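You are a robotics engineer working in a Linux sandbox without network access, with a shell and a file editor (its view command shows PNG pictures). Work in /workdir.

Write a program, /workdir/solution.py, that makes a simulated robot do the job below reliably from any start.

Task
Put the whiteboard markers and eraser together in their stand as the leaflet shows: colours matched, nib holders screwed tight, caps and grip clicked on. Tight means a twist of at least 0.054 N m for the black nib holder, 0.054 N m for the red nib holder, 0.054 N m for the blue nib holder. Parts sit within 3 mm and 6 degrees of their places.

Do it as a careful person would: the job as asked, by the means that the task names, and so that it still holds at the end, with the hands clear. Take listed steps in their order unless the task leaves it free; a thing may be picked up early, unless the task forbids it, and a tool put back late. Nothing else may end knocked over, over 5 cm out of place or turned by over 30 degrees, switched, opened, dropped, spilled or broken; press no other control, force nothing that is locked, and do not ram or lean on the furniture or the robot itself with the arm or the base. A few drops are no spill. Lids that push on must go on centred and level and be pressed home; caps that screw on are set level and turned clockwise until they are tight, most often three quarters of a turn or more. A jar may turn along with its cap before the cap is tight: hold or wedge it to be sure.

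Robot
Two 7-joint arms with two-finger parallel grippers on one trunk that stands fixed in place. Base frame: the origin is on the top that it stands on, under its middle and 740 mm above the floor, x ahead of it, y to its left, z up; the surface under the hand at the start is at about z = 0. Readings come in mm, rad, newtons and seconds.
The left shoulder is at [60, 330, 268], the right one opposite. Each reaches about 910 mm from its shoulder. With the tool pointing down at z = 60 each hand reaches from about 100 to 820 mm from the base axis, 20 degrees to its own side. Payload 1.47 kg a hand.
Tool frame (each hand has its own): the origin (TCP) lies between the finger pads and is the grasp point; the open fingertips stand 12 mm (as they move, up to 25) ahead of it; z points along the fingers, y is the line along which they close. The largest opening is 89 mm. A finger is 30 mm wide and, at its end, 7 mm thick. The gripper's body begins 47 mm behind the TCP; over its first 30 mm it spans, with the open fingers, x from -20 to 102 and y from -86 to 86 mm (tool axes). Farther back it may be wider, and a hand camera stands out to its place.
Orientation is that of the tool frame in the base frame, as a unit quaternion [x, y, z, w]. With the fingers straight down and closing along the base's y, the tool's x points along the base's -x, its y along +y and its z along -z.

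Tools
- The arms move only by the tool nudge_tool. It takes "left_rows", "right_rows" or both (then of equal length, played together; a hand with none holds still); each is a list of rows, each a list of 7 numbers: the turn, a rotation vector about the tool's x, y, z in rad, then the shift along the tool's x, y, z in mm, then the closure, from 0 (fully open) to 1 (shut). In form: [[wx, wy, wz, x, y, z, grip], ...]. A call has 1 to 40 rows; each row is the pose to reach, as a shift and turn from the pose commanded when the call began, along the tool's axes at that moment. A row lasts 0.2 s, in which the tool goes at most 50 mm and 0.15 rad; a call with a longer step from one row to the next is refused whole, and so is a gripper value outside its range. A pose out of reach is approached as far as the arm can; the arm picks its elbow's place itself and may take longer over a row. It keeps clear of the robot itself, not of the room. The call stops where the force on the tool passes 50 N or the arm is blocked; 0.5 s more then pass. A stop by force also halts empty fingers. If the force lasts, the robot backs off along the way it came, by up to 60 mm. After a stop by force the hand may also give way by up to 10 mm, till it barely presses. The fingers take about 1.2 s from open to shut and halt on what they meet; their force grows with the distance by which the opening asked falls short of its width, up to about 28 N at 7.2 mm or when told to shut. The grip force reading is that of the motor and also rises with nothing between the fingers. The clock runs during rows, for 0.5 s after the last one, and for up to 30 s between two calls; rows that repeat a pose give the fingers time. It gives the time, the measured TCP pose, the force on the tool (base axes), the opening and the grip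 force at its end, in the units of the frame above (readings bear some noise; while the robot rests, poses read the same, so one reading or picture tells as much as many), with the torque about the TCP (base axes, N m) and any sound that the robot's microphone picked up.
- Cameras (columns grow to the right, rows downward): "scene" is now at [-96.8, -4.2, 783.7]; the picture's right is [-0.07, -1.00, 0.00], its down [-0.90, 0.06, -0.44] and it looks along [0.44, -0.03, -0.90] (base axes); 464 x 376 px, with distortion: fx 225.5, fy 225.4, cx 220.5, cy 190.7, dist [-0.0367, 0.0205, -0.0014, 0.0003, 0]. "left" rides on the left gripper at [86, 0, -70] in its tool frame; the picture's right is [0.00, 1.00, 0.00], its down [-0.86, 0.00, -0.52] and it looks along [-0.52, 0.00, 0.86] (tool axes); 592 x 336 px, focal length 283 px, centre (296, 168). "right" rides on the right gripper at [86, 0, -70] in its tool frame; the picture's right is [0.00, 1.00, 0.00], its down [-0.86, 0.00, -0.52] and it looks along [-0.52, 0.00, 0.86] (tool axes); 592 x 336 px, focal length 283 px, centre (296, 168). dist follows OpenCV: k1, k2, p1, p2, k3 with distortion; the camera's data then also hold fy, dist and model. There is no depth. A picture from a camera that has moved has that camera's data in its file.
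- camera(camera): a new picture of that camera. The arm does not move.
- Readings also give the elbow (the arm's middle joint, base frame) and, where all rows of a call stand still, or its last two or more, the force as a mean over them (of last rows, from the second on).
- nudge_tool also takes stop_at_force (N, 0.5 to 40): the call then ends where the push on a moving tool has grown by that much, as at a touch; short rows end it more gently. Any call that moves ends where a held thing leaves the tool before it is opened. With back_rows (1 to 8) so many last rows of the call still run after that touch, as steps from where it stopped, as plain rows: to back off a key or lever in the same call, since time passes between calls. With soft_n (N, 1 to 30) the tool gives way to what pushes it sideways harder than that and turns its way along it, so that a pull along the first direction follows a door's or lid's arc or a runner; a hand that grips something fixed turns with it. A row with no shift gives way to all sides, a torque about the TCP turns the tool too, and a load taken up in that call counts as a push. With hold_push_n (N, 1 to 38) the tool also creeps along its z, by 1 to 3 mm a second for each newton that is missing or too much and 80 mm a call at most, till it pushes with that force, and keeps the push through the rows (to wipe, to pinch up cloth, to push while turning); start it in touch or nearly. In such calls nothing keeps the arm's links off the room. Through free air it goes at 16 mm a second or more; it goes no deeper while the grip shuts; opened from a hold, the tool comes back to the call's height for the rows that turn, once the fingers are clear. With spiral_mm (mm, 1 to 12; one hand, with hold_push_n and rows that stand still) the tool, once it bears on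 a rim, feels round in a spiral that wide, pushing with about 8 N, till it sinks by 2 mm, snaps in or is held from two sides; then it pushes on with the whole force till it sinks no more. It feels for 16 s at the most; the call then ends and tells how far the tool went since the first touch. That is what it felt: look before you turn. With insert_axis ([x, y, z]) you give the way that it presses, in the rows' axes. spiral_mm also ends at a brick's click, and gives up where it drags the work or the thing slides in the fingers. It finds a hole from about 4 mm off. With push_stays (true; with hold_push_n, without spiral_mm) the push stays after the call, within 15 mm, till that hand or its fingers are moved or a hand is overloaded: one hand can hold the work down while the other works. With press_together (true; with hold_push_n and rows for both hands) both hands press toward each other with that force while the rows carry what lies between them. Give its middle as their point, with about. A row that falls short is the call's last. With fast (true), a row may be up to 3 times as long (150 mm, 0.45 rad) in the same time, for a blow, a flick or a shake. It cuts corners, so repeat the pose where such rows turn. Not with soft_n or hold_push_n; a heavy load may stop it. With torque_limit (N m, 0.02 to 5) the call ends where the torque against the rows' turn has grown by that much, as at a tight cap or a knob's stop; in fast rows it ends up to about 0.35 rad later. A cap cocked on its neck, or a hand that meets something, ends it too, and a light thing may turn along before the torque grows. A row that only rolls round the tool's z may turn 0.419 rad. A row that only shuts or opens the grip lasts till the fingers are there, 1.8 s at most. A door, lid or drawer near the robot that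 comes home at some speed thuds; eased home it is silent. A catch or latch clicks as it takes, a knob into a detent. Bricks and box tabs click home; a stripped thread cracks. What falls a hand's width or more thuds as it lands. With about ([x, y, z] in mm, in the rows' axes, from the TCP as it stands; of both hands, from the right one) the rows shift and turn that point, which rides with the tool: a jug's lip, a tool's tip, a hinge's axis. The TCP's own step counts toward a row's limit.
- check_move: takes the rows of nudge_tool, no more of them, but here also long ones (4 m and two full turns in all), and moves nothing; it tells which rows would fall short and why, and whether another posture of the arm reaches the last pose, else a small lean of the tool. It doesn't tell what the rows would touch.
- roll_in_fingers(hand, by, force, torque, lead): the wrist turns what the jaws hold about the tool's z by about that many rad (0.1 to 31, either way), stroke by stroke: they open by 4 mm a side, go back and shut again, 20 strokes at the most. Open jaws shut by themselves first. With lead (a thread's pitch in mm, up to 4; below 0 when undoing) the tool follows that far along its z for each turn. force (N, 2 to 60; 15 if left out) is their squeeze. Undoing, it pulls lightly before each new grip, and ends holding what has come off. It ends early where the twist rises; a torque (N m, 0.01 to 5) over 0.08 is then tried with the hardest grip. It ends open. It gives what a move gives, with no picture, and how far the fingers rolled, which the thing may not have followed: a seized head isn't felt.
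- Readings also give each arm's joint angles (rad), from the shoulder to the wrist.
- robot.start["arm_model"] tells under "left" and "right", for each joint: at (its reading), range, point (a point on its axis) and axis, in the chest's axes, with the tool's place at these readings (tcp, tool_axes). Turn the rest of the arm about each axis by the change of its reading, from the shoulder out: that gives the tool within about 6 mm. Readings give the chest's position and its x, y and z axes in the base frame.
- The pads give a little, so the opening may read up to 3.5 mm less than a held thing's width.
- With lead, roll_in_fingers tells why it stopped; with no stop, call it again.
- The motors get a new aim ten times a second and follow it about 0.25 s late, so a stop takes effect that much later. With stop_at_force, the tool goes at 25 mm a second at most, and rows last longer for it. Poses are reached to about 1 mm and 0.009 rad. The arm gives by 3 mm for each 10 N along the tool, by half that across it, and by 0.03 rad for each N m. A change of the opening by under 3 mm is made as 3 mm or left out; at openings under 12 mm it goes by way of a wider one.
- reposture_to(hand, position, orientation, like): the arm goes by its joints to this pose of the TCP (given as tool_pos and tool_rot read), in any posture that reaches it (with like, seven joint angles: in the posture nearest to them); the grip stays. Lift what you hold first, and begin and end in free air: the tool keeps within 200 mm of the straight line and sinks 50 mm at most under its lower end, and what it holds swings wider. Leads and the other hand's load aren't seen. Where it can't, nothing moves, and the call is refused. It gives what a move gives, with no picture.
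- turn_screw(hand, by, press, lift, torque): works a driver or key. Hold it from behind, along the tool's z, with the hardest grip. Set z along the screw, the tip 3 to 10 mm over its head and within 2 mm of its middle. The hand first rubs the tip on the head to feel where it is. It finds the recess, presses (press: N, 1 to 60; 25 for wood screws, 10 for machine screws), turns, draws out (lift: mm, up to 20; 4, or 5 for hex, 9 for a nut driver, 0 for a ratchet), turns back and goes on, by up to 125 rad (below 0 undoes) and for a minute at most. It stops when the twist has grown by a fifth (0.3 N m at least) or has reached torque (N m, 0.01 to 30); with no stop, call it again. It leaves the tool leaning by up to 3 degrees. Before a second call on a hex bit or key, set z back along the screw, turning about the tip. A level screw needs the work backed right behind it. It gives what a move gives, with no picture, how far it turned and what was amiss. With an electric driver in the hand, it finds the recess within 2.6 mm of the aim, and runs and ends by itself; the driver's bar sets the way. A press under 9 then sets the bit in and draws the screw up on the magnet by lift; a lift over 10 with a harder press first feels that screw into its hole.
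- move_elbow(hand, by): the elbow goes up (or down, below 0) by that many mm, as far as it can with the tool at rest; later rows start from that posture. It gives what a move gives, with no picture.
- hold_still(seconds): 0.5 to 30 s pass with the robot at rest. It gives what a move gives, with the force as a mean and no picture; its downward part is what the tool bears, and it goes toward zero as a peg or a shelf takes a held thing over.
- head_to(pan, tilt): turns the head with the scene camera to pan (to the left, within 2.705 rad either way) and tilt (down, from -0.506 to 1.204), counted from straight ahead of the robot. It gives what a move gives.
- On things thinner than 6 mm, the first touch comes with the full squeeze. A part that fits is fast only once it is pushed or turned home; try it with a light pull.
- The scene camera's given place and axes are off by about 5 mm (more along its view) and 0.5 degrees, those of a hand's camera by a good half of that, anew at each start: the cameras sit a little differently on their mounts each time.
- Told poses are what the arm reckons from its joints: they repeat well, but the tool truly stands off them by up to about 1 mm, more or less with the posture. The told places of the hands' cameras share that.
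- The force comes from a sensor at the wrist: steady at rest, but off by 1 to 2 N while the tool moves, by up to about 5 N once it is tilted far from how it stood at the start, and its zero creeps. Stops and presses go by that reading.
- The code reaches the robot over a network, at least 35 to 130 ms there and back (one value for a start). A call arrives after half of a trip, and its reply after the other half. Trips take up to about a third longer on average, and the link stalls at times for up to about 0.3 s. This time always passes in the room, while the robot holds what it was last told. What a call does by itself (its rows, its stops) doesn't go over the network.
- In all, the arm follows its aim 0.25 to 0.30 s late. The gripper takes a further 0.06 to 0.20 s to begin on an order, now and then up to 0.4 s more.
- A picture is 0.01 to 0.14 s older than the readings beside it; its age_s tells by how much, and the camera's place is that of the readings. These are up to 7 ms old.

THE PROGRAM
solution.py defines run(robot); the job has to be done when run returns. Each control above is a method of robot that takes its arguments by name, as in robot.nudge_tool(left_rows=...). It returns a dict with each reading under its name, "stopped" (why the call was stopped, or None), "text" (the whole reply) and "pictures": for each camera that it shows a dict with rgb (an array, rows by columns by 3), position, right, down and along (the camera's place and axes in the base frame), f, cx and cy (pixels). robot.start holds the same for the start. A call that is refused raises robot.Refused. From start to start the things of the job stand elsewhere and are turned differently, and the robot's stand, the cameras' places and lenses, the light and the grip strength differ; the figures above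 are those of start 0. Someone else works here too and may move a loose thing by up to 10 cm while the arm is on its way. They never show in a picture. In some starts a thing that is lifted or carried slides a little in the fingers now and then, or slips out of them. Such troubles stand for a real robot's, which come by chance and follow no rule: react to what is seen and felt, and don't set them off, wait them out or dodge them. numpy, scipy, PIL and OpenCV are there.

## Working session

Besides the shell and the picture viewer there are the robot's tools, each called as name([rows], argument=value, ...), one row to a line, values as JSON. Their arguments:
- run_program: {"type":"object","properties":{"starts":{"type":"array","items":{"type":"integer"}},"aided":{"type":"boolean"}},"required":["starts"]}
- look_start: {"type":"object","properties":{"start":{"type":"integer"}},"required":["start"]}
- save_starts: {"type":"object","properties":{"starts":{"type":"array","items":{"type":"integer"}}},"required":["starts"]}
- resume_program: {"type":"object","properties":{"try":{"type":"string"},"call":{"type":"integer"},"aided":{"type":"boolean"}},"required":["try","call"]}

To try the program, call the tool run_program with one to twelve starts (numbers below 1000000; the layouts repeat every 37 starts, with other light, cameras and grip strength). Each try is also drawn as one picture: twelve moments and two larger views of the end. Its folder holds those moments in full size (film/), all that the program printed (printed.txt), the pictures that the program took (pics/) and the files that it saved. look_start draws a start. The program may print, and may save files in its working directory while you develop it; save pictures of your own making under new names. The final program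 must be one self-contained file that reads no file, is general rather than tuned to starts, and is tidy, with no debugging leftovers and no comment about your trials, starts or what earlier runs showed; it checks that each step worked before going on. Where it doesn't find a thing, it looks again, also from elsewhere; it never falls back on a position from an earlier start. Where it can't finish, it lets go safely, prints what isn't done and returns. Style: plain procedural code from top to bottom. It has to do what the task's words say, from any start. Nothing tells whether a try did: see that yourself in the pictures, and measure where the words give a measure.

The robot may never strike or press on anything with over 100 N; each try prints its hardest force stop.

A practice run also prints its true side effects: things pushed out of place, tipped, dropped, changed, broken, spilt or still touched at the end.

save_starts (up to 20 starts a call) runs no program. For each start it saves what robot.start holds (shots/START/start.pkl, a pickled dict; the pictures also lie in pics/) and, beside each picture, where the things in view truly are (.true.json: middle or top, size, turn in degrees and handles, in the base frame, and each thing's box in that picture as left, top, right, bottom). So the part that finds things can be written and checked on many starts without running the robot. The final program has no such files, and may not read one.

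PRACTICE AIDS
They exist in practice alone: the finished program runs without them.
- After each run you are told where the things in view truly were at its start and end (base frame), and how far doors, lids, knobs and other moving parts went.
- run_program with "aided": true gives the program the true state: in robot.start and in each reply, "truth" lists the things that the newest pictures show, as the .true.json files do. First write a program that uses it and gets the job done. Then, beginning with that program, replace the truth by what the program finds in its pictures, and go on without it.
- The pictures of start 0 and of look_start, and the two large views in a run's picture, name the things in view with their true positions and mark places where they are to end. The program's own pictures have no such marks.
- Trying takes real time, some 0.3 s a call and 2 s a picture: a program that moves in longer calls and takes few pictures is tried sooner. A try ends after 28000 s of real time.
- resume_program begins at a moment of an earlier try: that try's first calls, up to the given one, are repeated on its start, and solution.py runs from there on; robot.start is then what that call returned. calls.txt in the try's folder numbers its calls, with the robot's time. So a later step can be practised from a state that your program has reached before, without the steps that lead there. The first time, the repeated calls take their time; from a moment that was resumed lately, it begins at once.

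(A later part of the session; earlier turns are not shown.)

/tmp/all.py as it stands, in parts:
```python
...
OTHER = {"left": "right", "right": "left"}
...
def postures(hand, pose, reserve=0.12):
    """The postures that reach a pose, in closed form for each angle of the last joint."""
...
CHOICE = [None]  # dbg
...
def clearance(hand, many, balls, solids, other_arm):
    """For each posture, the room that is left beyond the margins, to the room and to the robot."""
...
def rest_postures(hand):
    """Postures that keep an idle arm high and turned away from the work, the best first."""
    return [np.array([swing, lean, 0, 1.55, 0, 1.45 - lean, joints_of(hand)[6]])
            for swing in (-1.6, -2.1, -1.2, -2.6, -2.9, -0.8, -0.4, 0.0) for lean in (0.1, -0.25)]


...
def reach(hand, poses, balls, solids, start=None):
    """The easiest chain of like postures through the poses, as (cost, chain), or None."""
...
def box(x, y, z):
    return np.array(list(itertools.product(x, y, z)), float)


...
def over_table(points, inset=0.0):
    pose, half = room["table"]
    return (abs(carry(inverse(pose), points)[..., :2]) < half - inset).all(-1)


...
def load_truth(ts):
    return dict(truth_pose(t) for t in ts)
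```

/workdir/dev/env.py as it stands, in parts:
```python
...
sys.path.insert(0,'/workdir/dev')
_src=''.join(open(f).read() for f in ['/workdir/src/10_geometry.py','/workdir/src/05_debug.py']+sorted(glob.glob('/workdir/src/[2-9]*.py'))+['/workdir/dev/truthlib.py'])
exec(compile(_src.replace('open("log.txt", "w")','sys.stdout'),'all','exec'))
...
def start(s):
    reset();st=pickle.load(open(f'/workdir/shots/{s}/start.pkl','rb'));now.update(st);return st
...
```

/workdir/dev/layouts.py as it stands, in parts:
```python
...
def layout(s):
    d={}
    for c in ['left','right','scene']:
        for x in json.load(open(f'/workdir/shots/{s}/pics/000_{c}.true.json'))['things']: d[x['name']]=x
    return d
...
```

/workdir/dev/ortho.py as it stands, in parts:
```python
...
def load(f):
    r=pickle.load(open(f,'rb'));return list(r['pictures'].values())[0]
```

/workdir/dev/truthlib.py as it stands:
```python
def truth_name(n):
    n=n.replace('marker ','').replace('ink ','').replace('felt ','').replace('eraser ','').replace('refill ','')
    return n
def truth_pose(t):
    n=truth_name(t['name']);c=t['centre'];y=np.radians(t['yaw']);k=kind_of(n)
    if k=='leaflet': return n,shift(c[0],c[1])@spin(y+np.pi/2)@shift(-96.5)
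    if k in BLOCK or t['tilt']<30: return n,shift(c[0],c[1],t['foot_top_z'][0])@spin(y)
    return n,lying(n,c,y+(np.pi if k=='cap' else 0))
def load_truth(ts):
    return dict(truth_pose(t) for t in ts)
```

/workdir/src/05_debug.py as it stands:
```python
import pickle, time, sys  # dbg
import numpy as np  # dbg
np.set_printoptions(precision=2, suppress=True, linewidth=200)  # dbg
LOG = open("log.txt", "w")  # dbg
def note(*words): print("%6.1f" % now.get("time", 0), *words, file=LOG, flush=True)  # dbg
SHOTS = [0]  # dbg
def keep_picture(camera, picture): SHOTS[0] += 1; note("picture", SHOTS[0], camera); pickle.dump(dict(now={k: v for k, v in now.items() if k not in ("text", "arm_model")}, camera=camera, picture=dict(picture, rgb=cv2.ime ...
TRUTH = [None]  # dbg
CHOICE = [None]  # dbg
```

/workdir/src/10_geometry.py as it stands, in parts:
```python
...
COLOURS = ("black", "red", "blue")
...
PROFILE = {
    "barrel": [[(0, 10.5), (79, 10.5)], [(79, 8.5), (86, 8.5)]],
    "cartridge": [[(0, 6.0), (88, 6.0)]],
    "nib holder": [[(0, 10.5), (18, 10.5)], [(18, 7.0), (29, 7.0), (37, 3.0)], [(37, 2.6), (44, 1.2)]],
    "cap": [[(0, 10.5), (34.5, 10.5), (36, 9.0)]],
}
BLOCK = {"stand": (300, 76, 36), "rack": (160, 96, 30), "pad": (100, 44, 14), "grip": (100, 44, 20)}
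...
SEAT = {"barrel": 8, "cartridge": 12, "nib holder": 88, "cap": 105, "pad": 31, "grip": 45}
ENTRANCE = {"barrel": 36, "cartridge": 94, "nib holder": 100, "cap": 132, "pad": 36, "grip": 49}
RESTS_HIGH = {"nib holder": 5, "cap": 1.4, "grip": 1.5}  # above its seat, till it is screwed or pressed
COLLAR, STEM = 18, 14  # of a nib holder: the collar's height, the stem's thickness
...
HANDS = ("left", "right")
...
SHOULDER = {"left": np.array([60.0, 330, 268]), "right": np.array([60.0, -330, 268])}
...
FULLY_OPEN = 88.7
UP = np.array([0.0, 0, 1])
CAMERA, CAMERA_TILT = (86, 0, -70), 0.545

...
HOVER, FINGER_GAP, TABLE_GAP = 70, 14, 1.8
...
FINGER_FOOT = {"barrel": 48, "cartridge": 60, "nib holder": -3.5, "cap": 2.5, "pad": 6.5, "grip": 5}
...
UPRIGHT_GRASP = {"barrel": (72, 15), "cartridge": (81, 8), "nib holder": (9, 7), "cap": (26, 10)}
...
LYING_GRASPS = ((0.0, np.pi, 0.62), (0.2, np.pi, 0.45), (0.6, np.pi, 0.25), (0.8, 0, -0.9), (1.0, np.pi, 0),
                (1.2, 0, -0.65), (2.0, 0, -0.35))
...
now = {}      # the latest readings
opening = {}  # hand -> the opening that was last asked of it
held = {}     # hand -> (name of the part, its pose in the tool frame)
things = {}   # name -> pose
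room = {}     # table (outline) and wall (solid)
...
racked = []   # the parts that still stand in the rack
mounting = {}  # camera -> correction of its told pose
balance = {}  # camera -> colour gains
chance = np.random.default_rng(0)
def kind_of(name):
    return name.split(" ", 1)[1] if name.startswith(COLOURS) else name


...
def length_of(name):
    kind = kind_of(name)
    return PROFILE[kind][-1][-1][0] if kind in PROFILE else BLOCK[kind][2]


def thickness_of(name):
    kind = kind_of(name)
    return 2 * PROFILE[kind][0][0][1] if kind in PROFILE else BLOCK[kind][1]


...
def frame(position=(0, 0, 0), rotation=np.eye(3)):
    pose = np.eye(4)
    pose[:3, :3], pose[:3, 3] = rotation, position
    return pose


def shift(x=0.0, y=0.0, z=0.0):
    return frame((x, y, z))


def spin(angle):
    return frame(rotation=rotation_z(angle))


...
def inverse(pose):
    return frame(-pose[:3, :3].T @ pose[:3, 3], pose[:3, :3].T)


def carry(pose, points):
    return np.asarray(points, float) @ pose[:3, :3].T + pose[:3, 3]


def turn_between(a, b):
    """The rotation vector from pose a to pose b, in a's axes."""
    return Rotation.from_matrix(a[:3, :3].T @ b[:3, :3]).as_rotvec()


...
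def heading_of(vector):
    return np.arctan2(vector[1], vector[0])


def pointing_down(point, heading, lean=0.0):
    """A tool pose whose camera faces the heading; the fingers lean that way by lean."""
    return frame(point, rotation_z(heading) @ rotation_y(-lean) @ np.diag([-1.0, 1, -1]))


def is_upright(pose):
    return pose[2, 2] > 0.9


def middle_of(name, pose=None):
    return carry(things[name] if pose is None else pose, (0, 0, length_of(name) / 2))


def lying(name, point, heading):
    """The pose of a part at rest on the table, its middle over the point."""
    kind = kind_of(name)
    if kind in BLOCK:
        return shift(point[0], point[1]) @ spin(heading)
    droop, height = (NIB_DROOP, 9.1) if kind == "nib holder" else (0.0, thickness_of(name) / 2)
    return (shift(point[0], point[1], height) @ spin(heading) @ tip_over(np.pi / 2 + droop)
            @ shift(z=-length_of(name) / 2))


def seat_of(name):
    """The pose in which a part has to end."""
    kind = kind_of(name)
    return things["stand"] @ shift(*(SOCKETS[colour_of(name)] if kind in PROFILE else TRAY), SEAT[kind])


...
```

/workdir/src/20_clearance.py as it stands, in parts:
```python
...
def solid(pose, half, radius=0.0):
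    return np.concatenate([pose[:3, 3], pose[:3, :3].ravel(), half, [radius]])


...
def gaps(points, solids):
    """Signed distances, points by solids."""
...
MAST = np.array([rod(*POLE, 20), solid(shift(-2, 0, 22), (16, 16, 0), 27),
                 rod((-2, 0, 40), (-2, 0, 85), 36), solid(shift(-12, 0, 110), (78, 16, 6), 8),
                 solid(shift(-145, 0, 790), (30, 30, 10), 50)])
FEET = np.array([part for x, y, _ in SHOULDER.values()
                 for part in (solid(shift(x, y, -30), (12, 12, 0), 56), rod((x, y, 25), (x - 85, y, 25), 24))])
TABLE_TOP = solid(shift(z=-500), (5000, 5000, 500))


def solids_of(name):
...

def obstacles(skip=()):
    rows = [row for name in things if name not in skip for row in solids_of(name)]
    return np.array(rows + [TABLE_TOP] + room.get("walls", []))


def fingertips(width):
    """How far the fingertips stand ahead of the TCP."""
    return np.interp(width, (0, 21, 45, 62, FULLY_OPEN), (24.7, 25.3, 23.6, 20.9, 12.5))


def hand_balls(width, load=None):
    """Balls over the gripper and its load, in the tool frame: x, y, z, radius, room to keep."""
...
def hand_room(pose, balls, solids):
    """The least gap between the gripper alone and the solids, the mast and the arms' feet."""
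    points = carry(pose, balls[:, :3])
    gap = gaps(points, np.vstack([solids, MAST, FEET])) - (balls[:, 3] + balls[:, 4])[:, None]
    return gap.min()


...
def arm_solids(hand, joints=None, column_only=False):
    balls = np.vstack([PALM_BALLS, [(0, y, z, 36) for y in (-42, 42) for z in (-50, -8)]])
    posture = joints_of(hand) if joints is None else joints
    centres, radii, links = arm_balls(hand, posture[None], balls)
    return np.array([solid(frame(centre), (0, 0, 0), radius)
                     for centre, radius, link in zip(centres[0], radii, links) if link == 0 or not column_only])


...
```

View /workdir/view/a.png

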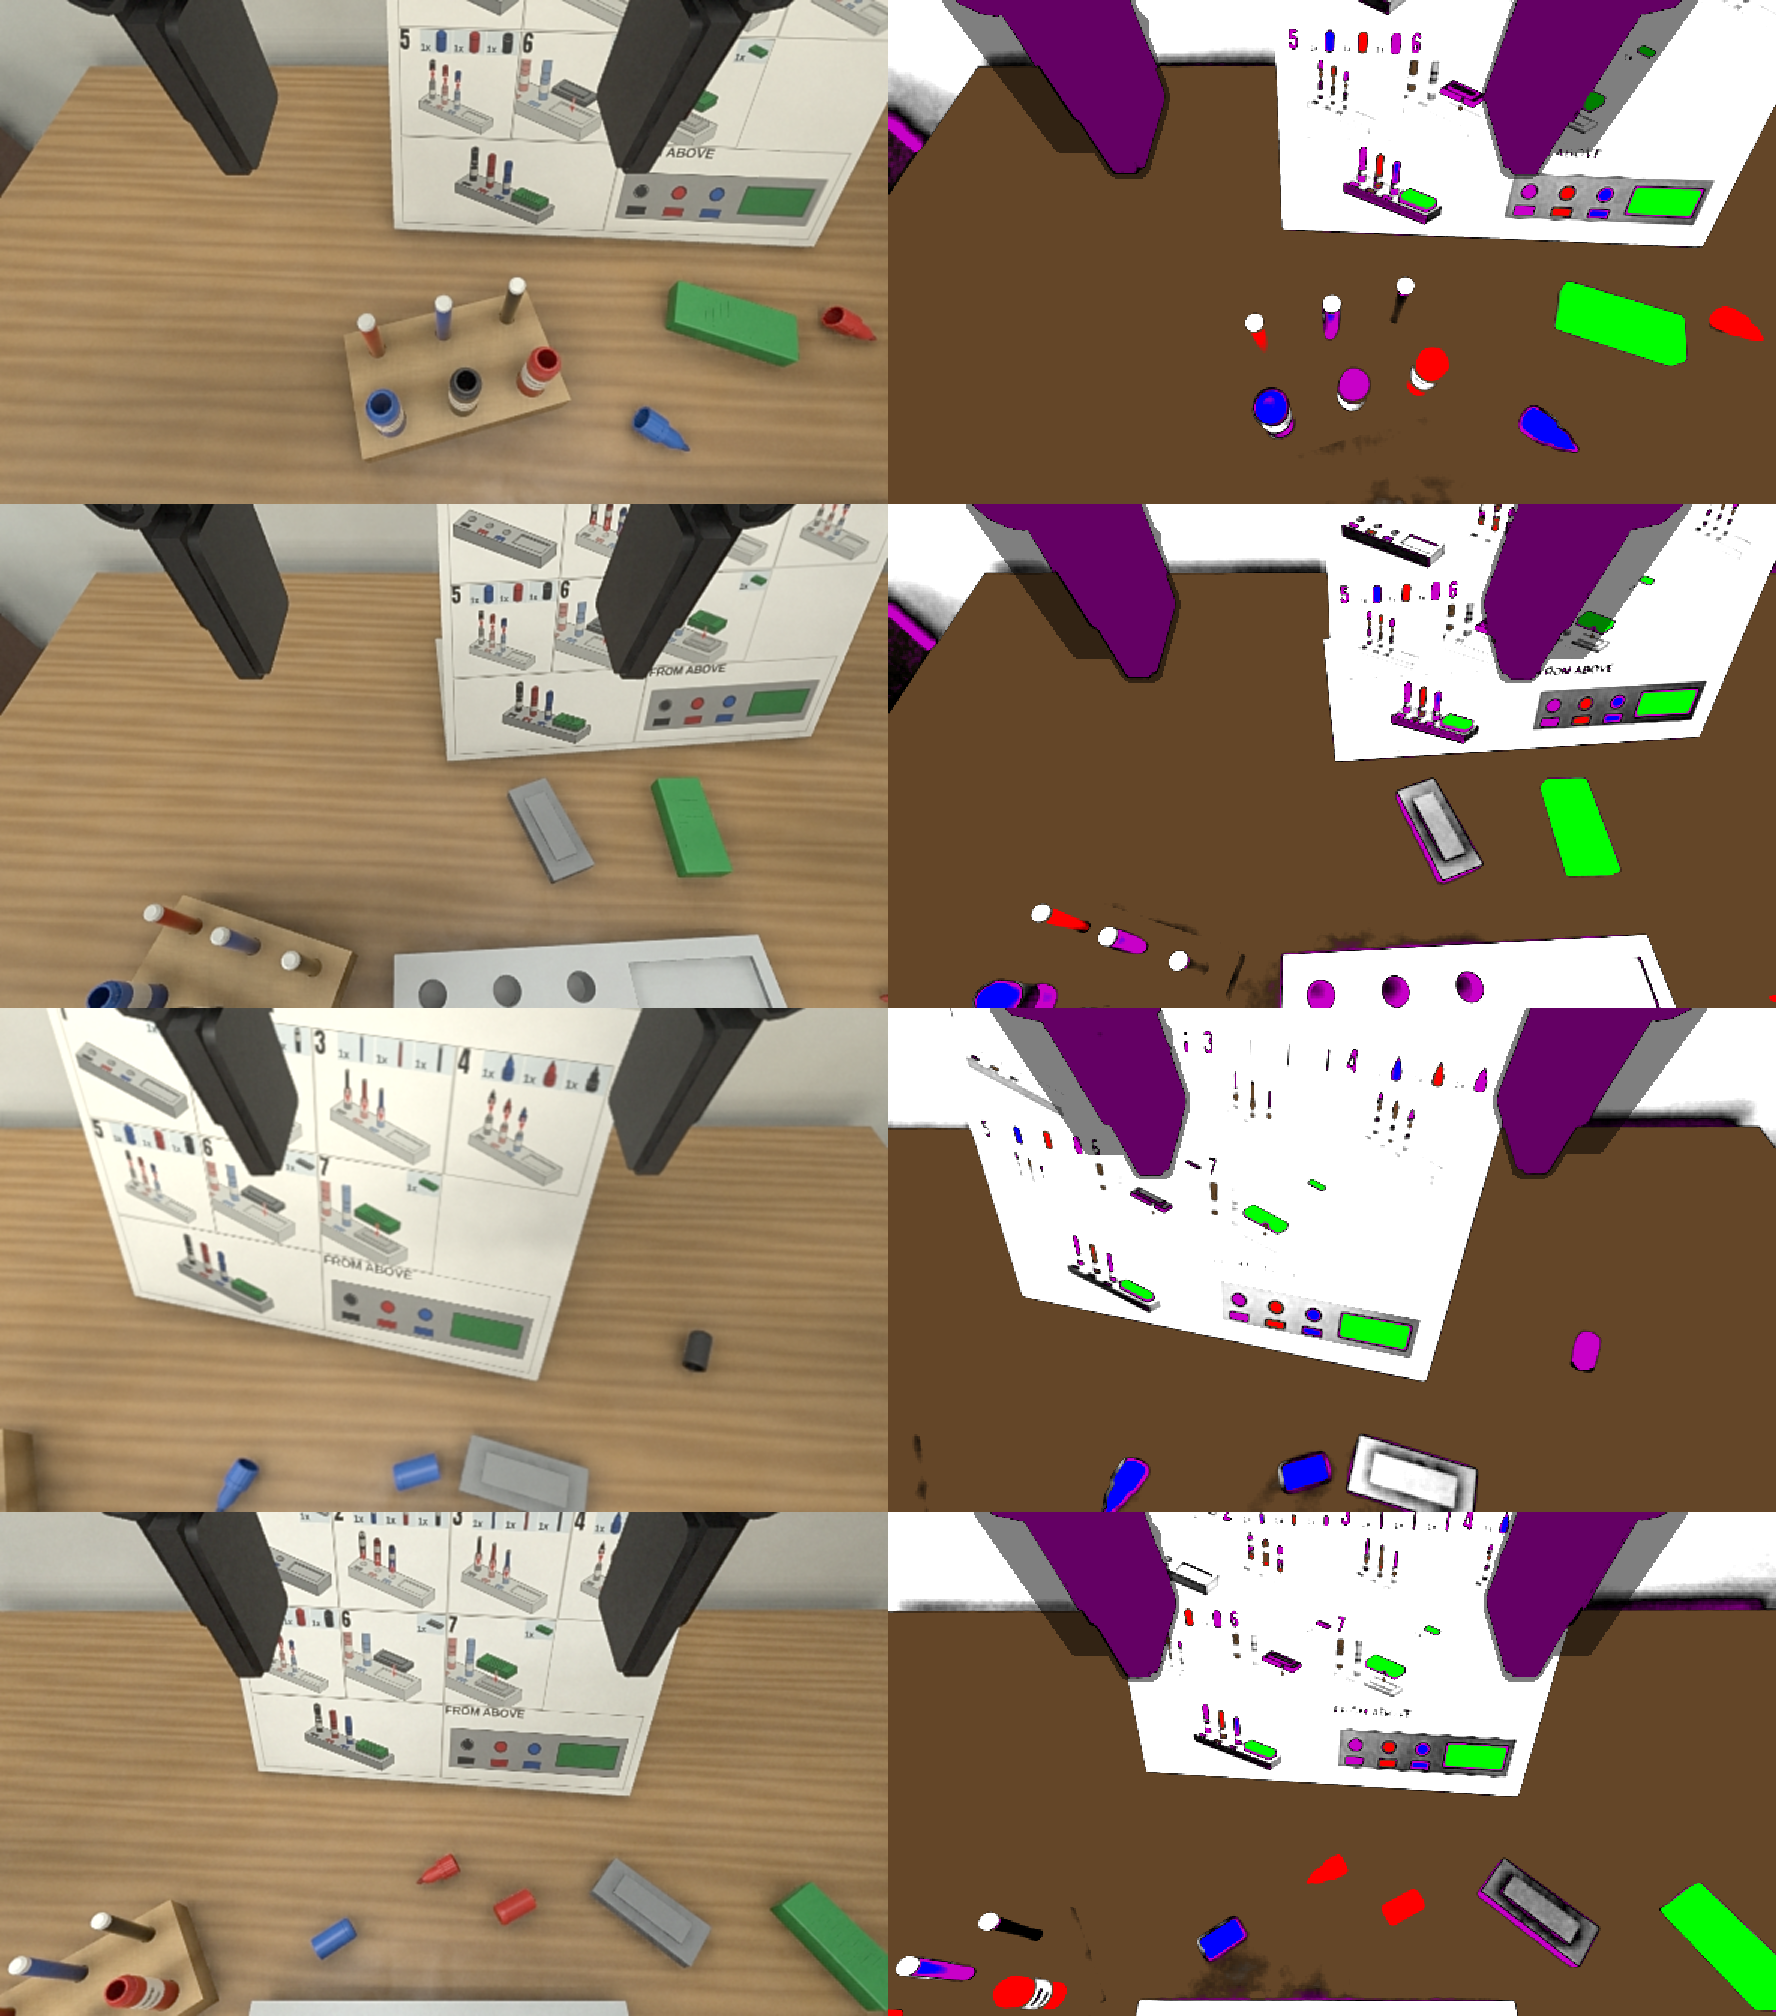

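```bash
cd /workdir; cat > src/50_planning.py <<'EOF'
# --------------------------------------------------------------------------------------- planning
# A plan is (cost, hand, chain of postures, tool poses): the arm travels to the first pose and goes
# on to the others in straight lines.

def easiest(hands, choices, width, skip=()):
    """The best plan for any of the hands through any of the lists of poses, or None."""
    balls, solids, plans = hand_balls(width), obstacles(skip), []
    for poses in choices:
        if all(hand_room(pose, balls, solids) > 0 for pose in poses[::-1]):
            found = [(reach(hand, poses, balls, solids), hand) for hand in hands]
            plans += [(way[0], hand, way[1], poses) for way, hand in found if way]
    return min(plans, key=lambda plan: plan[0], default=None)


def plan_view(point, away, slants, headings=ALL_ROUND[::2], hands=HANDS, skip=()):
    """The best plan to see a point from that far off, along a line that nothing crosses."""
    blockers = np.vstack([obstacles(skip, cautious=False), MAST, FEET] + [arm_solids(hand, column_only=True) for hand in HANDS])
    choices = []
    for slant, heading in itertools.product(slants, headings):
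        line = point - np.linspace(25, away, 30)[:, None] * pointing_down(point, heading, slant)[:3, 2]
        if gaps(line, blockers).min() > 12:
            choices.append([pointing_down(line[-1], heading, slant - CAMERA_TILT) @ inverse(frame(CAMERA))])
    return easiest(hands, choices, FULLY_OPEN)


def finger_corners(tool, name):
    return carry(tool, box((-15, 15), [0], [fingertips(thickness_of(name))]))


def lowered(tool, name, height):
    """The tool pose, moved up or down till the lowest corner of its fingers is at the height."""
    return shift(z=height - finger_corners(tool, name)[:, 2].min()) @ tool


def pinching(name, point, heading, lean, height):
    """A tool pose whose fingers reach down to the height and bear on the part around the point."""
    offset = shift(-np.clip(20 * lean, -15, 15), 0, -fingertips(thickness_of(name)))
    return lowered(pointing_down(point, heading, lean) @ offset, name, height)


def grasps_of(name):
    """The ways to take a part, as it rests now, for seating: (penalty, tool poses that hold it alike)."""
    kind, pose = kind_of(name), things[name]
    if kind in BLOCK:
        ways = [(3 * abs(lean) + max(lean, 0) + abs(along) / 40,
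                 [pinching(name, carry(pose @ spin(turn), (along, 0, 0)), heading_of(pose[:3, 0]) + turn, lean,
                           pose[2, 3] + FINGER_FOOT[kind]) for turn in (0, np.pi)])
                for lean in (0, -0.2, 0.2, -0.4, 0.4, -0.65, 0.65) for along in (0, -24, 24)]
        return sorted(ways, key=lambda way: way[0])
    if is_upright(pose):
        height, depth = UPRIGHT_GRASP[kind]
        return [(1.5 * abs(lean) + max(lean, 0),
                 [pointing_down(carry(pose, (0, 0, height)), heading, lean) @ shift(z=depth - fingertips(thickness_of(name)))
                  for heading in ALL_ROUND]) for lean in (0, -0.3, 0.3, -0.6, -0.85, 0.6, 0.85)]
    ways, along = [], np.array([*pose[:2, 2], 0])
    for penalty, turn, lean in LYING_GRASPS:
        tool = pinching(name, pose[:3, 3], heading_of(along) + turn, lean, level_of(name) + TABLE_GAP)
        excess = carry(inverse(pose), finger_corners(tool, name))[:, 2].min() - FINGER_FOOT[kind]
        ways.append((penalty, [shift(*(-excess * along / (along @ along))) @ tool]))
    return ways


def plain_grasps_of(name):
    """The ways to take a part just to move it."""
    kind, pose = kind_of(name), things[name]
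    if kind in BLOCK or is_upright(pose):
        return grasps_of(name)
    point = carry(pose, (0, 0, PROFILE[kind][0][1][0] / 2))
    ways = [(abs(lean) + 3 * abs(skew),
             [pinching(name, point, heading_of(pose[:3, 2]) + turn + skew, lean, level_of(name) + TABLE_GAP)
              for turn in (0, np.pi)])
            for lean in (0, -0.3, 0.3, -0.6, 0.6, -0.9, -1.15) for skew in (0, -0.25, 0.25, -0.5, 0.5)]
    return sorted(ways, key=lambda way: way[0])


def seating(name, tool):
    """From the tool pose that has a held part in its seat: the poses to come by, to wait at and to let go."""
    kind = kind_of(name)
    let_go = shift(z=RESTS_HIGH.get(kind, 0)) @ tool
    if kind == "cartridge":
        let_go = lowered(tool, name, ENTRANCE[kind] + 3)
    return [shift(z=ENTRANCE[kind] + above - SEAT[kind]) @ tool for above in (55, 18)] + [let_go]


def plan_seating(hand, name, grasp):
    turns = (0, np.pi) if kind_of(name) in BLOCK else ALL_ROUND
    choices = [seating(name, seat_of(name) @ spin(turn) @ inverse(grasp)) for turn in turns]
    return easiest([hand], choices, thickness_of(name) + FINGER_GAP, [name])


def plan_pick(name, to_seat=True, seatings=None):
    """The best plan to take a part, if need be so that the same hand can seat it; or None."""
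    best, seatings = None, {} if seatings is None else seatings
    for way, (penalty, tools) in enumerate(grasps_of(name) if to_seat else plain_grasps_of(name)):
        approaches = [[[shift(z=HOVER) @ tool, tool] for tool in tools]]
        if name not in racked:
            approaches.append([[tool @ shift(z=-HOVER), tool] for tool in tools])
        for hand, choices in itertools.product(HANDS, approaches):
            limit = (best[0] if best else np.inf) - penalty - 0.3 * (choices is not approaches[0])
            pick = limit > 0.6 and easiest([hand], choices, thickness_of(name) + FINGER_GAP, [name])
            if not pick or pick[0] + 0.3 > limit:
                continue
            if to_seat and (hand, way) not in seatings:
                seatings[hand, way] = plan_seating(hand, name, inverse(pick[3][1]) @ things[name])
            place = seatings[hand, way] if to_seat else pick
            if place and pick[0] + place[0] < limit:
                best = (penalty + pick[0] + place[0], *pick[1:])
                CHOICE[0] = (round(penalty, 2), round(pick[0], 2), round(place[0], 2))  # dbg
    return best


def table_cells(step):
    """Points on the table within reach, and how far each is from the things and the robot's feet."""
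    xs = np.arange(-1000, 1301, step)
    cells = np.stack(np.meshgrid(xs, xs - 150, [10.0], indexing="ij"), -1).reshape(-1, 3)
    in_reach = np.min([np.linalg.norm((cells - SHOULDER[hand])[:, :2], axis=1) for hand in HANDS], 0) < 850
    cells = cells[in_reach & over_table(cells)]
    solids = np.vstack([row for name in things for row in solids_of(name)] + [MAST, FEET])
    return cells, gaps(cells, solids).min(1)


def plan_laying(hand):
    """The best plan to set a held part down on a free spot from which it can be seated, or None."""
    name, grasp = held[hand]
    cells, spare = table_cells(60)
    cells = cells[(spare > 70) & over_table(cells, 120)]
    cells = cells[np.argsort(np.linalg.norm(cells - MIDDLE, axis=1))]
    best, seatings = None, {}
    for count, cell in enumerate(cells[:60:2]):
        for heading in ALL_ROUND[::3] + chance.random():
            pose = standing(cell, heading) if name in taken_upright else lying(name, cell, heading)
            tool = shift(z=0.5) @ pose @ inverse(grasp)
            plan = easiest([hand], [[shift(z=HOVER) @ tool, tool]], thickness_of(name) + FINGER_GAP)
            if plan and (not best or plan[0] + 1 < best[0]):
                things[name] = pose
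                later = "stand" in things and plan_pick(name, seatings=seatings)
                del things[name]
                cost = plan[0] + (later[0] if later else 8)
                best = (cost, *plan[1:]) if not best or cost < best[0] else best
        if best and best[0] < 1.6 + 0.25 * count:
            break
    return best


def plan_strokes(name):
    """The best plan to twist a nib holder: above it, then on it from a stroke's start to its end."""
    point = carry(seat_of(name), (0, 0, COLLAR + fingertips(STEM)))
    for stroke in (2.4, 1.6, 0.9):
        choices = [[pointing_down(point + 50 * UP, heading)]
                   + [pointing_down(point, heading - turn) for turn in np.linspace(0, stroke, 4)]
                   + [pointing_down(point + 50 * UP, heading - stroke)] for heading in ALL_ROUND]
        plan = easiest(HANDS, choices, STEM + FINGER_GAP, [name])
        if plan:
            return plan
    return None


def plan_press(name):
    """The best plan to press on the middle of a part with shut fingers."""
    top = carry(seat_of(name), (0, 0, length_of(name)))
    for leans in ([0], [-0.3, 0.3]):
        tools = [pointing_down(top, heading, lean) @ shift(-15 * np.sign(lean), 0, -fingertips(0))
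                 for heading in ALL_ROUND for lean in leans]
        plan = easiest(HANDS, [[shift(z=45) @ tool, tool] for tool in tools], 0, [name])
        if plan:
            return plan
    return None


EOF
python3 - <<'EOF'
import re
def sub(f,a,b,n=1):
    s=open('/workdir/src/'+f).read();assert a in s,(f,a);open('/workdir/src/'+f,'w').write(s.replace(a,b,n))
sub('10_geometry.py','CAMERA, CAMERA_TILT = (86, 0, -70), 0.545','CAMERA, CAMERA_TILT = (86, 0, -70), 0.66  # a hand camera\'s place, and its best line of sight from the tool\'s z\nMIDDLE = np.array([330.0, 0, 0])  # of the space in which both arms work')
sub('10_geometry.py','''def seat_of(name):''','''def standing(point, heading=0.0):
    return shift(point[0], point[1]) @ spin(heading)


def level_of(name):
    """The height of what a round part lies on."""
    return middle_of(name)[2] - middle_of(name, lying(name, (0, 0), 0))[2]


def seat_of(name):''')
sub('10_geometry.py','''        return shift(point[0], point[1]) @ spin(heading)
    droop''','''        return standing(point, heading)
    droop''')
sub('10_geometry.py','mounting = {}','taken_upright = set()  # the parts that stood on end when they were last taken\nmounting = {}')
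sub('20_clearance.py','''def obstacles(skip=()):
    rows = [row for name in things if name not in skip for row in solids_of(name)]
    return np.array(rows + [TABLE_TOP] + room.get("walls", []))''','''def obstacles(skip=(), cautious=True):
    """The solids of all that is known; while a tall thing is missing, it may be anywhere on the table."""
    rows = [row for name in things if name not in skip for row in solids_of(name)]
    unknown = cautious and ("stand" not in things or (racked and "rack" not in things))
    return np.array(rows + [solid(shift(z=150 * bool(unknown) - 500), (5000, 5000, 500))] + room.get("walls", []))''')
sub('20_clearance.py','TABLE_TOP = solid(shift(z=-500), (5000, 5000, 500))\n','')
EOF
cat > dev/t_plan.py <<'EOF'
exec(open('/workdir/dev/env.py').read())
R=pickle.load(open('/workdir/dev/rooms.pkl','rb'))
ORDER=[c+' '+k for k in PROFILE for c in COLOURS]+['pad','grip']
def setup(s):
    st=start(s);things.update(load_truth(layout(s).values()));things.setdefault('leaflet',R[s][0]);room.update(R[s][1])
    if 'rack' not in things:
        b=things['black barrel'];things['rack']=shift(z=-5)@b@shift(0,28)
    racked[:]=ORDER[:6]
    for h in HANDS: now[h+'_joint angles']=rest_postures(h)[0];opening[h]=88
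if __name__=='__main__':
  for s in eval(sys.argv[1]):
    setup(s);out=[];t=time.time()
    for n in ORDER:
        if n not in things: things[n]=seat_of(n);continue
        p=plan_pick(n)
        if p:
            if p[0]>3: out.append('%s:%s%.1f/%.1f'%(n,p[1][0],CHOICE[0][0],CHOICE[0][1]+CHOICE[0][2]))
        else:
            p=plan_pick(n,False);c=CHOICE[0]
            if p:
                held[p[1]]=n,inverse(p[3][1])@things.pop(n);t1=time.time();q=plan_laying(p[1]);held.clear()
                out.append('*%s(move %s %.1f %.1f -> %s %.0fs)'%(n,p[1][0],c[0],c[1],q and round(q[0],1),time.time()-t1))
            else: out.append('**%s(NOPICK)'%n)
        things[n]=seat_of(n)
        if kind_of(n)=='nib holder':
            p=plan_strokes(n)
            if not p or np.linalg.norm(turn_between(p[3][1],p[3][-1]))<2.3: out.append('[NOSCREW %s]'%bool(p))
        if kind_of(n) in('cap','grip'):
            p=plan_press(n)
            if not p or p[3][0][2,2]>-.99: out.append('[NOPRESS %s]'%bool(p))
    print(s,' '.join(out),'%.0fs'%(time.time()-t),flush=True)
EOF
export OMP_NUM_THREADS=1 OPENBLAS_NUM_THREADS=1; (python3 dev/t_plan.py "range(0,37,2)" > /tmp/p0.txt &  python3 dev/t_plan.py "range(1,37,2)" > /tmp/p1.txt; wait); cat /tmp/p0.txt /tmp/p1.txt | sort -n
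```

```text
Still running in the background as job /tmp/bash_jobs.1000/9c8e64e18957 (pid 2741).
```

```bash
cat /tmp/p0.txt /tmp/p1.txt | sort -n; top -bn1 | head -12
```

```text
0 *blue nib holder(move r 0.0 0.6 -> 1.8 4s) 22s
1 *black nib holder(move l 0.0 0.6 -> 1.8 3s) *red nib holder(move l 0.6 0.6 -> 2.1 3s) *red cap(move l 0.8 0.9 -> 1.8 3s) *blue cap(move l 0.3 0.8 -> 1.6 2s) 39s
2  18s
3 *red nib holder(move l 0.0 0.5 -> 1.7 3s) *black cap(move r 0.0 0.6 -> 1.6 3s) 30s
4  16s
5 blue nib holder:l0.6/2.8 15s
6 *black nib holder(move l 0.3 0.5 -> 1.8 3s) red cap:l2.0/1.2 19s
7 *red nib holder(move l 0.0 0.4 -> 1.8 3s) 24s
8 *blue nib holder(move l 0.0 0.6 -> 1.6 2s) black cap:r0.6/4.0 18s
9 red cap:r0.6/3.1 20s
10 *blue nib holder(move l 0.0 0.6 -> 1.7 2s) 19s
11 grip:l0.0/3.3 18s
12  23s
13 *blue nib holder(move l 0.0 1.1 -> 1.8 3s) *red cap(move l 0.3 0.8 -> 1.7 2s) *blue cap(move r 0.6 0.9 -> 1.7 3s) 25s
14 *black cap(move r 0.0 0.5 -> 1.6 2s) 18s
15 *black nib holder(move r 0.0 0.6 -> 1.7 4s) *blue cap(move l 0.3 0.6 -> 1.6 3s) 28s
16 *pad(move r 0.0 0.3 -> 8.3 208s) 223s
17 *red nib holder(move l 0.3 0.8 -> 1.8 2s) *blue nib holder(move l 1.5 0.6 -> 1.8 4s) 25s
18  17s
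19 black cap:l1.0/2.6 13s
20 *red cap(move r 0.3 0.7 -> 1.7 3s) 17s
21  18s
22  21s
23 blue nib holder:r0.8/2.6 black cap:r0.6/3.2 14s
24 pad:r0.0/3.8 17s
25  24s
26 *blue cap(move r 0.6 0.7 -> 1.9 2s) 18s
27 *red nib holder(move l 0.0 0.5 -> 1.8 3s) 25s
28 *red nib holder(move l 0.0 0.5 -> 2.0 4s) 25s
29  17s
30 pad:r0.6/2.9 26s
31  19s
32  19s
33  22s
34 *blue nib holder(move r 0.8 0.5 -> 1.6 3s) black cap:r1.0/2.3 *red cap(move r 1.4 1.0 -> 1.5 1s) 33s
35 **red nib holder(NOPICK) *red cap(move r 0.3 0.5 -> 1.6 1s) 18s
36 red nib holder:r0.2/3.1 red cap:r1.0/2.6 17s
top - 12:05:30 up  1:26,  0 users,  load average: 1.04, 1.32, 1.00
Tasks: 79 total, 1 running, 78 sleep, 0 d-sleep, 0 stopped, 0 zombie
%Cpu(s):  0.0 us,  2.4 sy,  0.0 ni, 97.6 id,  0.0 wa,  0.0 hi,  0.0 si,  0.0 st 
MiB Mem :   3984.7 total,   3777.2 free,    259.9 used,    140.1 buff/cache     
MiB Swap:      0.0 total,      0.0 free,      0.0 used.   3724.9 avail Mem 

  PID USER      PR  NI    VIRT    RES    SHR S  %CPU  %MEM     TIME+ COMMAND
    1 root      10 -10   62444  11348   9072 S   0.0   0.3   0:13.11 process_a+
    2 root      20   0       0      0      0 S   0.0   0.0   0:00.01 kthreadd
    3 root      20   0       0      0      0 S   0.0   0.0   0:00.00 pool_work+
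    4 root       0 -20       0      0      0 I   0.0   0.0   0:00.00 kworker/R+
    5 root       0 -20       0      0      0 I   0.0   0.0   0:00.00 kworker/R+
```

```bash
cd /workdir; cat > /tmp/t.py <<'EOF'
__name__='x';exec(open('/workdir/dev/t_plan.py').read())
for s in (16,24,11,30):
  setup(s)
  for n in ORDER[:12]: things[n]=seat_of(n)
  print(s,things['stand'][:2,3],np.degrees(yaw(things['stand'])),seat_of('pad')[:3,3])
  name='pad'
  for pen,tools in grasps_of(name)[:21 if s==16 else 6]:
    g=inverse(tools[0])@things[name];o=[]
    for turn in(0,np.pi):
        P=seating(name,seat_of(name)@spin(turn)@inverse(g));b=hand_balls(58)
        o.append(([round(hand_room(p,b,obstacles([name]))) for p in P],[(h[0],round(r[0],1)) for h in HANDS for r in [reach(h,P,b,obstacles([name]))] if r]))
    print(round(pen,2),'lean %.2f'%np.arcsin(-tools[0][2,0]),'along',g[0,3].round(),o)
EOF
python3 /tmp/t.py
```

```text
16 [192. -29.] 133.0 [131.98  35.36  31.  ]
0.0 lean -0.00 along 0.0 [([19, -6, -26], []), ([19, 6, -5], [])]
0.6 lean -0.00 along -24.0 [([35, 3, -10], []), ([12, -7, -21], [])]
0.6 lean -0.00 along 24.0 [([12, -7, -21], []), ([35, 11, -4], [])]
0.6 lean -0.20 along -6.0 [([19, 1, -13], []), ([21, 10, -2], [])]
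0.8 lean 0.20 along 6.0 [([16, -15, -19], []), ([19, 1, -13], [])]
1.2 lean -0.20 along -29.0 [([35, 14, -8], []), ([13, -1, -13], [])]
1.2 lean -0.20 along 18.0 [([12, -7, -20], []), ([32, -4, -22], [])]
1.2 lean -0.40 along -12.0 [([19, -5, -21], []), ([21, -9, -19], [])]
1.4 lean 0.20 along -18.0 [([16, -14, -18], []), ([12, -7, -20], [])]
1.4 lean 0.20 along 29.0 [([13, -20, -26], []), ([35, 14, 3], [])]
1.6 lean 0.40 along 12.0 [([4, -9, -23], []), ([19, -5, -21], [])]
1.8 lean -0.40 along -34.0 [([33, 7, -5], []), ([14, 3, -5], [])]
1.8 lean -0.40 along 11.0 [([12, -4, -13], []), ([20, -16, -31], [])]
1.95 lean -0.65 along -18.0 [([17, -12, -20], []), ([1, -31, -32], [])]
2.2 lean 0.40 along -11.0 [([-6, -27, -27], []), ([12, -4, -13], [])]
2.2 lean 0.40 along 34.0 [([-7, -28, -28], []), ([33, 7, -5], [])]
2.55 lean -0.65 along -37.0 [([26, -4, -15], []), ([8, -16, -23], [])]
2.55 lean -0.65 along 1.0 [([12, 1, -3], []), ([5, -21, -35], [])]
2.6 lean 0.65 along 18.0 [([-13, -13, -26], []), ([17, -12, -20], [])]
3.2 lean 0.65 along -1.0 [([-29, -29, -35], []), ([12, 1, -3], [])]
3.2 lean 0.65 along 37.0 [([-23, -23, -23], []), ([26, -4, -15], [])]
24 [174. -92.] -91.0 [ 172.46 -179.99   31.  ]
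0.0 lean -0.00 along 0.0 [([31, -6, -26], []), ([55, 25, 2], [('l', np.float64(0.6)), ('r', np.float64(2.6))])]
0.6 lean -0.00 along -24.0 [([35, 3, -10], []), ([62, 25, 2], [('l', np.float64(0.6)), ('r', np.float64(2.7))])]
0.6 lean -0.00 along 24.0 [([35, 2, -12], []), ([42, 11, -4], [])]
0.6 lean -0.20 along -6.0 [([52, 17, -4], []), ([39, 10, -2], [])]
0.8 lean 0.20 along 6.0 [([16, -15, -19], []), ([63, 26, 3], [('l', np.float64(0.6)), ('r', np.float64(2.4))])]
1.2 lean -0.20 along -29.0 [([44, 14, -8], []), ([53, 26, 3], [('l', np.float64(0.6)), ('r', np.float64(2.9))])]
11 [137.  77.] 81.0 [150.77 163.92  31.  ]
0.0 lean -0.00 along 0.0 [([31, -6, -26], []), ([55, 25, 2], [('l', np.float64(2.6)), ('r', np.float64(0.6))])]
0.6 lean -0.00 along -24.0 [([35, 3, -10], []), ([62, 25, 2], [('l', np.float64(2.7)), ('r', np.float64(0.6))])]
0.6 lean -0.00 along 24.0 [([35, 2, -12], []), ([42, 11, -4], [])]
0.6 lean -0.20 along -6.0 [([52, 17, -4], []), ([39, 10, -2], [])]
0.8 lean 0.20 along 6.0 [([16, -15, -19], []), ([63, 26, 3], [('l', np.float64(2.5)), ('r', np.float64(0.6))])]
1.2 lean -0.20 along -29.0 [([44, 14, -8], []), ([53, 26, 3], [('l', np.float64(2.9)), ('r', np.float64(0.6))])]
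30 [ 83. 155.] 24.000000000000004 [163.39 190.79  31.  ]
0.0 lean -0.00 along 0.0 [([31, -6, -26], []), ([55, 25, 2], [('l', np.float64(2.6)), ('r', np.float64(0.6))])]
0.6 lean -0.00 along -24.0 [([35, 3, -10], []), ([62, 25, 2], [('l', np.float64(2.6)), ('r', np.float64(0.6))])]
0.6 lean -0.00 along 24.0 [([35, 2, -12], []), ([42, 11, -4], [])]
0.6 lean -0.20 along -6.0 [([52, 17, -4], []), ([39, 10, -2], [])]
0.8 lean 0.20 along 6.0 [([16, -15, -19], []), ([63, 26, 3], [('l', np.float64(2.7)), ('r', np.float64(0.6))])]
1.2 lean -0.20 along -29.0 [([44, 14, -8], []), ([53, 26, 3], [('l', np.float64(2.5)), ('r', np.float64(0.6))])]
```

```bash
cd /workdir; cat > /tmp/t.py <<'EOF'
__name__='x';exec(open('/workdir/dev/t_plan.py').read())
setup(16)
for n in ORDER[:12]: things[n]=seat_of(n)
name='pad';S=seat_of(name);b=hand_balls(58);O=obstacles([name])
for turn in(0,np.pi):
  print('turn',turn)
  for lean in np.arange(-.5,.41,.1):
    o=[]
    for along in (-40,-32,-24,-12,0,12,24,32,40):
        t=pinching(name,carry(S@spin(turn),(along,0,0)),yaw(S)+turn,lean,S[2,3]+6.5);P=seating(name,t)
        g=gaps(carry(t,b[:,:3]),np.vstack([O,MAST,FEET]))-(b[:,3]+b[:,4])[:,None];i,j=np.unravel_index(g.argmin(),g.shape)
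        sp=[]
        for h in HANDS:
            q=postures(h,t);sp.append(clearance(h,q[::3],b,O,arm_solids(OTHER[h],column_only=True)).max() if len(q) else -99)
        o.append('%3.0f b%d%s %3.0f'%(g.min(),min(i,9),'M' if j>=len(O) else ' ',max(sp)))
    print('%4.1f'%lean,' | '.join(o))
EOF
python3 /tmp/t.py
```

```text
turn 0
-0.5   2 b9M  -3 |  -4 b9M  -9 |  -9 b9M -14 | -17 b9M -22 | -24 b9M -29 | -18 b9M -23 |  -9 b9M -14 |  -3 b9M  -8 |   3 b9M  -2
-0.4   3 b8    1 |   0 b9M  -5 |  -5 b9M -10 | -13 b9M -18 | -21 b9M -26 | -21 b9M -26 | -13 b9M -18 |  -7 b9M -12 |  -2 b9M  -7
-0.3   0 b7    0 |  -1 b7   -1 |  -1 b7   -6 |  -9 b9M -14 | -17 b9M -22 | -21 b9M -26 | -17 b9M -22 | -11 b9M -16 |  -6 b9M -11
-0.2  -1 b7   -1 |  -6 b7   -6 |  -8 b7   -8 |  -8 b7  -10 | -13 b9M -18 | -19 b9M -24 | -20 b9M -25 | -15 b9M -20 | -10 b9M -15
-0.1  -5 b7   -5 |  -6 b7   -6 | -12 b7  -12 | -17 b7  -17 | -16 b7  -16 | -17 b9M -22 | -20 b9M -25 | -19 b9M -24 | -14 b9M -19
-0.0 -17 b7  -17 | -10 b7  -10 | -10 b7  -10 | -20 b7  -20 | -26 b7  -26 | -22 b7  -22 | -21 b9M -26 | -22 b9M -27 | -19 b9M -24
 0.1 -25 b7  -25 | -18 b7  -18 | -11 b7  -11 | -14 b7  -14 | -25 b7  -25 | -28 b7  -28 | -20 b7  -21 | -20 b9M -25 | -20 b9M -25
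 0.2 -29 b7  -29 | -24 b7  -24 | -18 b7  -18 | -16 b6  -16 | -19 b7  -19 | -28 b7  -28 | -26 b7  -26 | -19 b7  -22 | -20 b9M -25
 0.3 -28 b7  -28 | -28 b7  -28 | -23 b7  -23 | -20 b6  -20 | -19 b6  -19 | -24 b7  -24 | -29 b7  -29 | -24 b7  -24 | -19 b9M -24
 0.4 -25 b7  -25 | -29 b7  -29 | -27 b7  -27 | -17 b7  -17 | -23 b6  -23 | -20 b7  -20 | -28 b7  -28 | -28 b7  -28 | -22 b7  -22
turn 3.141592653589793
-0.5 -12 b9M -17 |  -6 b9M -11 | -10 b5  -10 | -21 b5  -21 | -28 b5  -28 | -32 b4  -32 | -26 b4  -26 | -26 b2  -26 | -28 b0  -28
-0.4 -16 b9M -21 | -10 b9M -15 |  -5 b9M -10 | -10 b5  -10 | -19 b4  -19 | -29 b4  -29 | -31 b4  -31 | -25 b4  -25 | -22 b0  -22
-0.3 -19 b9M -24 | -14 b9M -19 |  -9 b9M -14 |  -1 b9M  -6 | -11 b4  -11 | -22 b4  -22 | -30 b4  -30 | -29 b4  -29 | -24 b4  -24
-0.2 -20 b9M -25 | -17 b9M -22 | -13 b9M -18 |  -5 b9M -10 |  -2 b4   -2 | -13 b4  -13 | -22 b4  -22 | -26 b4  -26 | -26 b4  -26
-0.1 -20 b9M -25 | -20 b9M -25 | -16 b9M -21 |  -9 b9M -14 |  -1 b9M  -6 |  -3 b4   -3 | -14 b4  -14 | -19 b4  -19 | -23 b4  -23
-0.0 -19 b9M -24 | -22 b9M -27 | -21 b9M -26 | -13 b9M -18 |  -5 b9M -10 |   2 b8   -2 |  -4 b4   -4 | -11 b4  -11 | -16 b4  -16
 0.1 -14 b9M -19 | -19 b9M -24 | -20 b9M -25 | -17 b9M -22 |  -9 b9M -14 |  -1 b9M  -6 |   2 b9    2 |  -0 b4   -0 |  -7 b4   -7
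 0.2 -10 b9M -15 | -15 b9M -20 | -20 b9M -25 | -19 b9M -24 | -13 b9M -18 |  -5 b9M -10 |   3 b9   -2 |   3 b9    3 |   3 b9    3
 0.3  -6 b9M -11 | -11 b9M -16 | -17 b9M -22 | -21 b9M -26 | -17 b9M -22 |  -9 b9M -14 |  -1 b9M  -6 |   3 b9   -0 |   3 b9    3
 0.4  -2 b9M  -7 |  -7 b9M -12 | -13 b9M -18 | -21 b9M -26 | -21 b9M -26 | -13 b9M -18 |  -5 b9M -10 |   0 b9M  -5 |   3 b9    1
```

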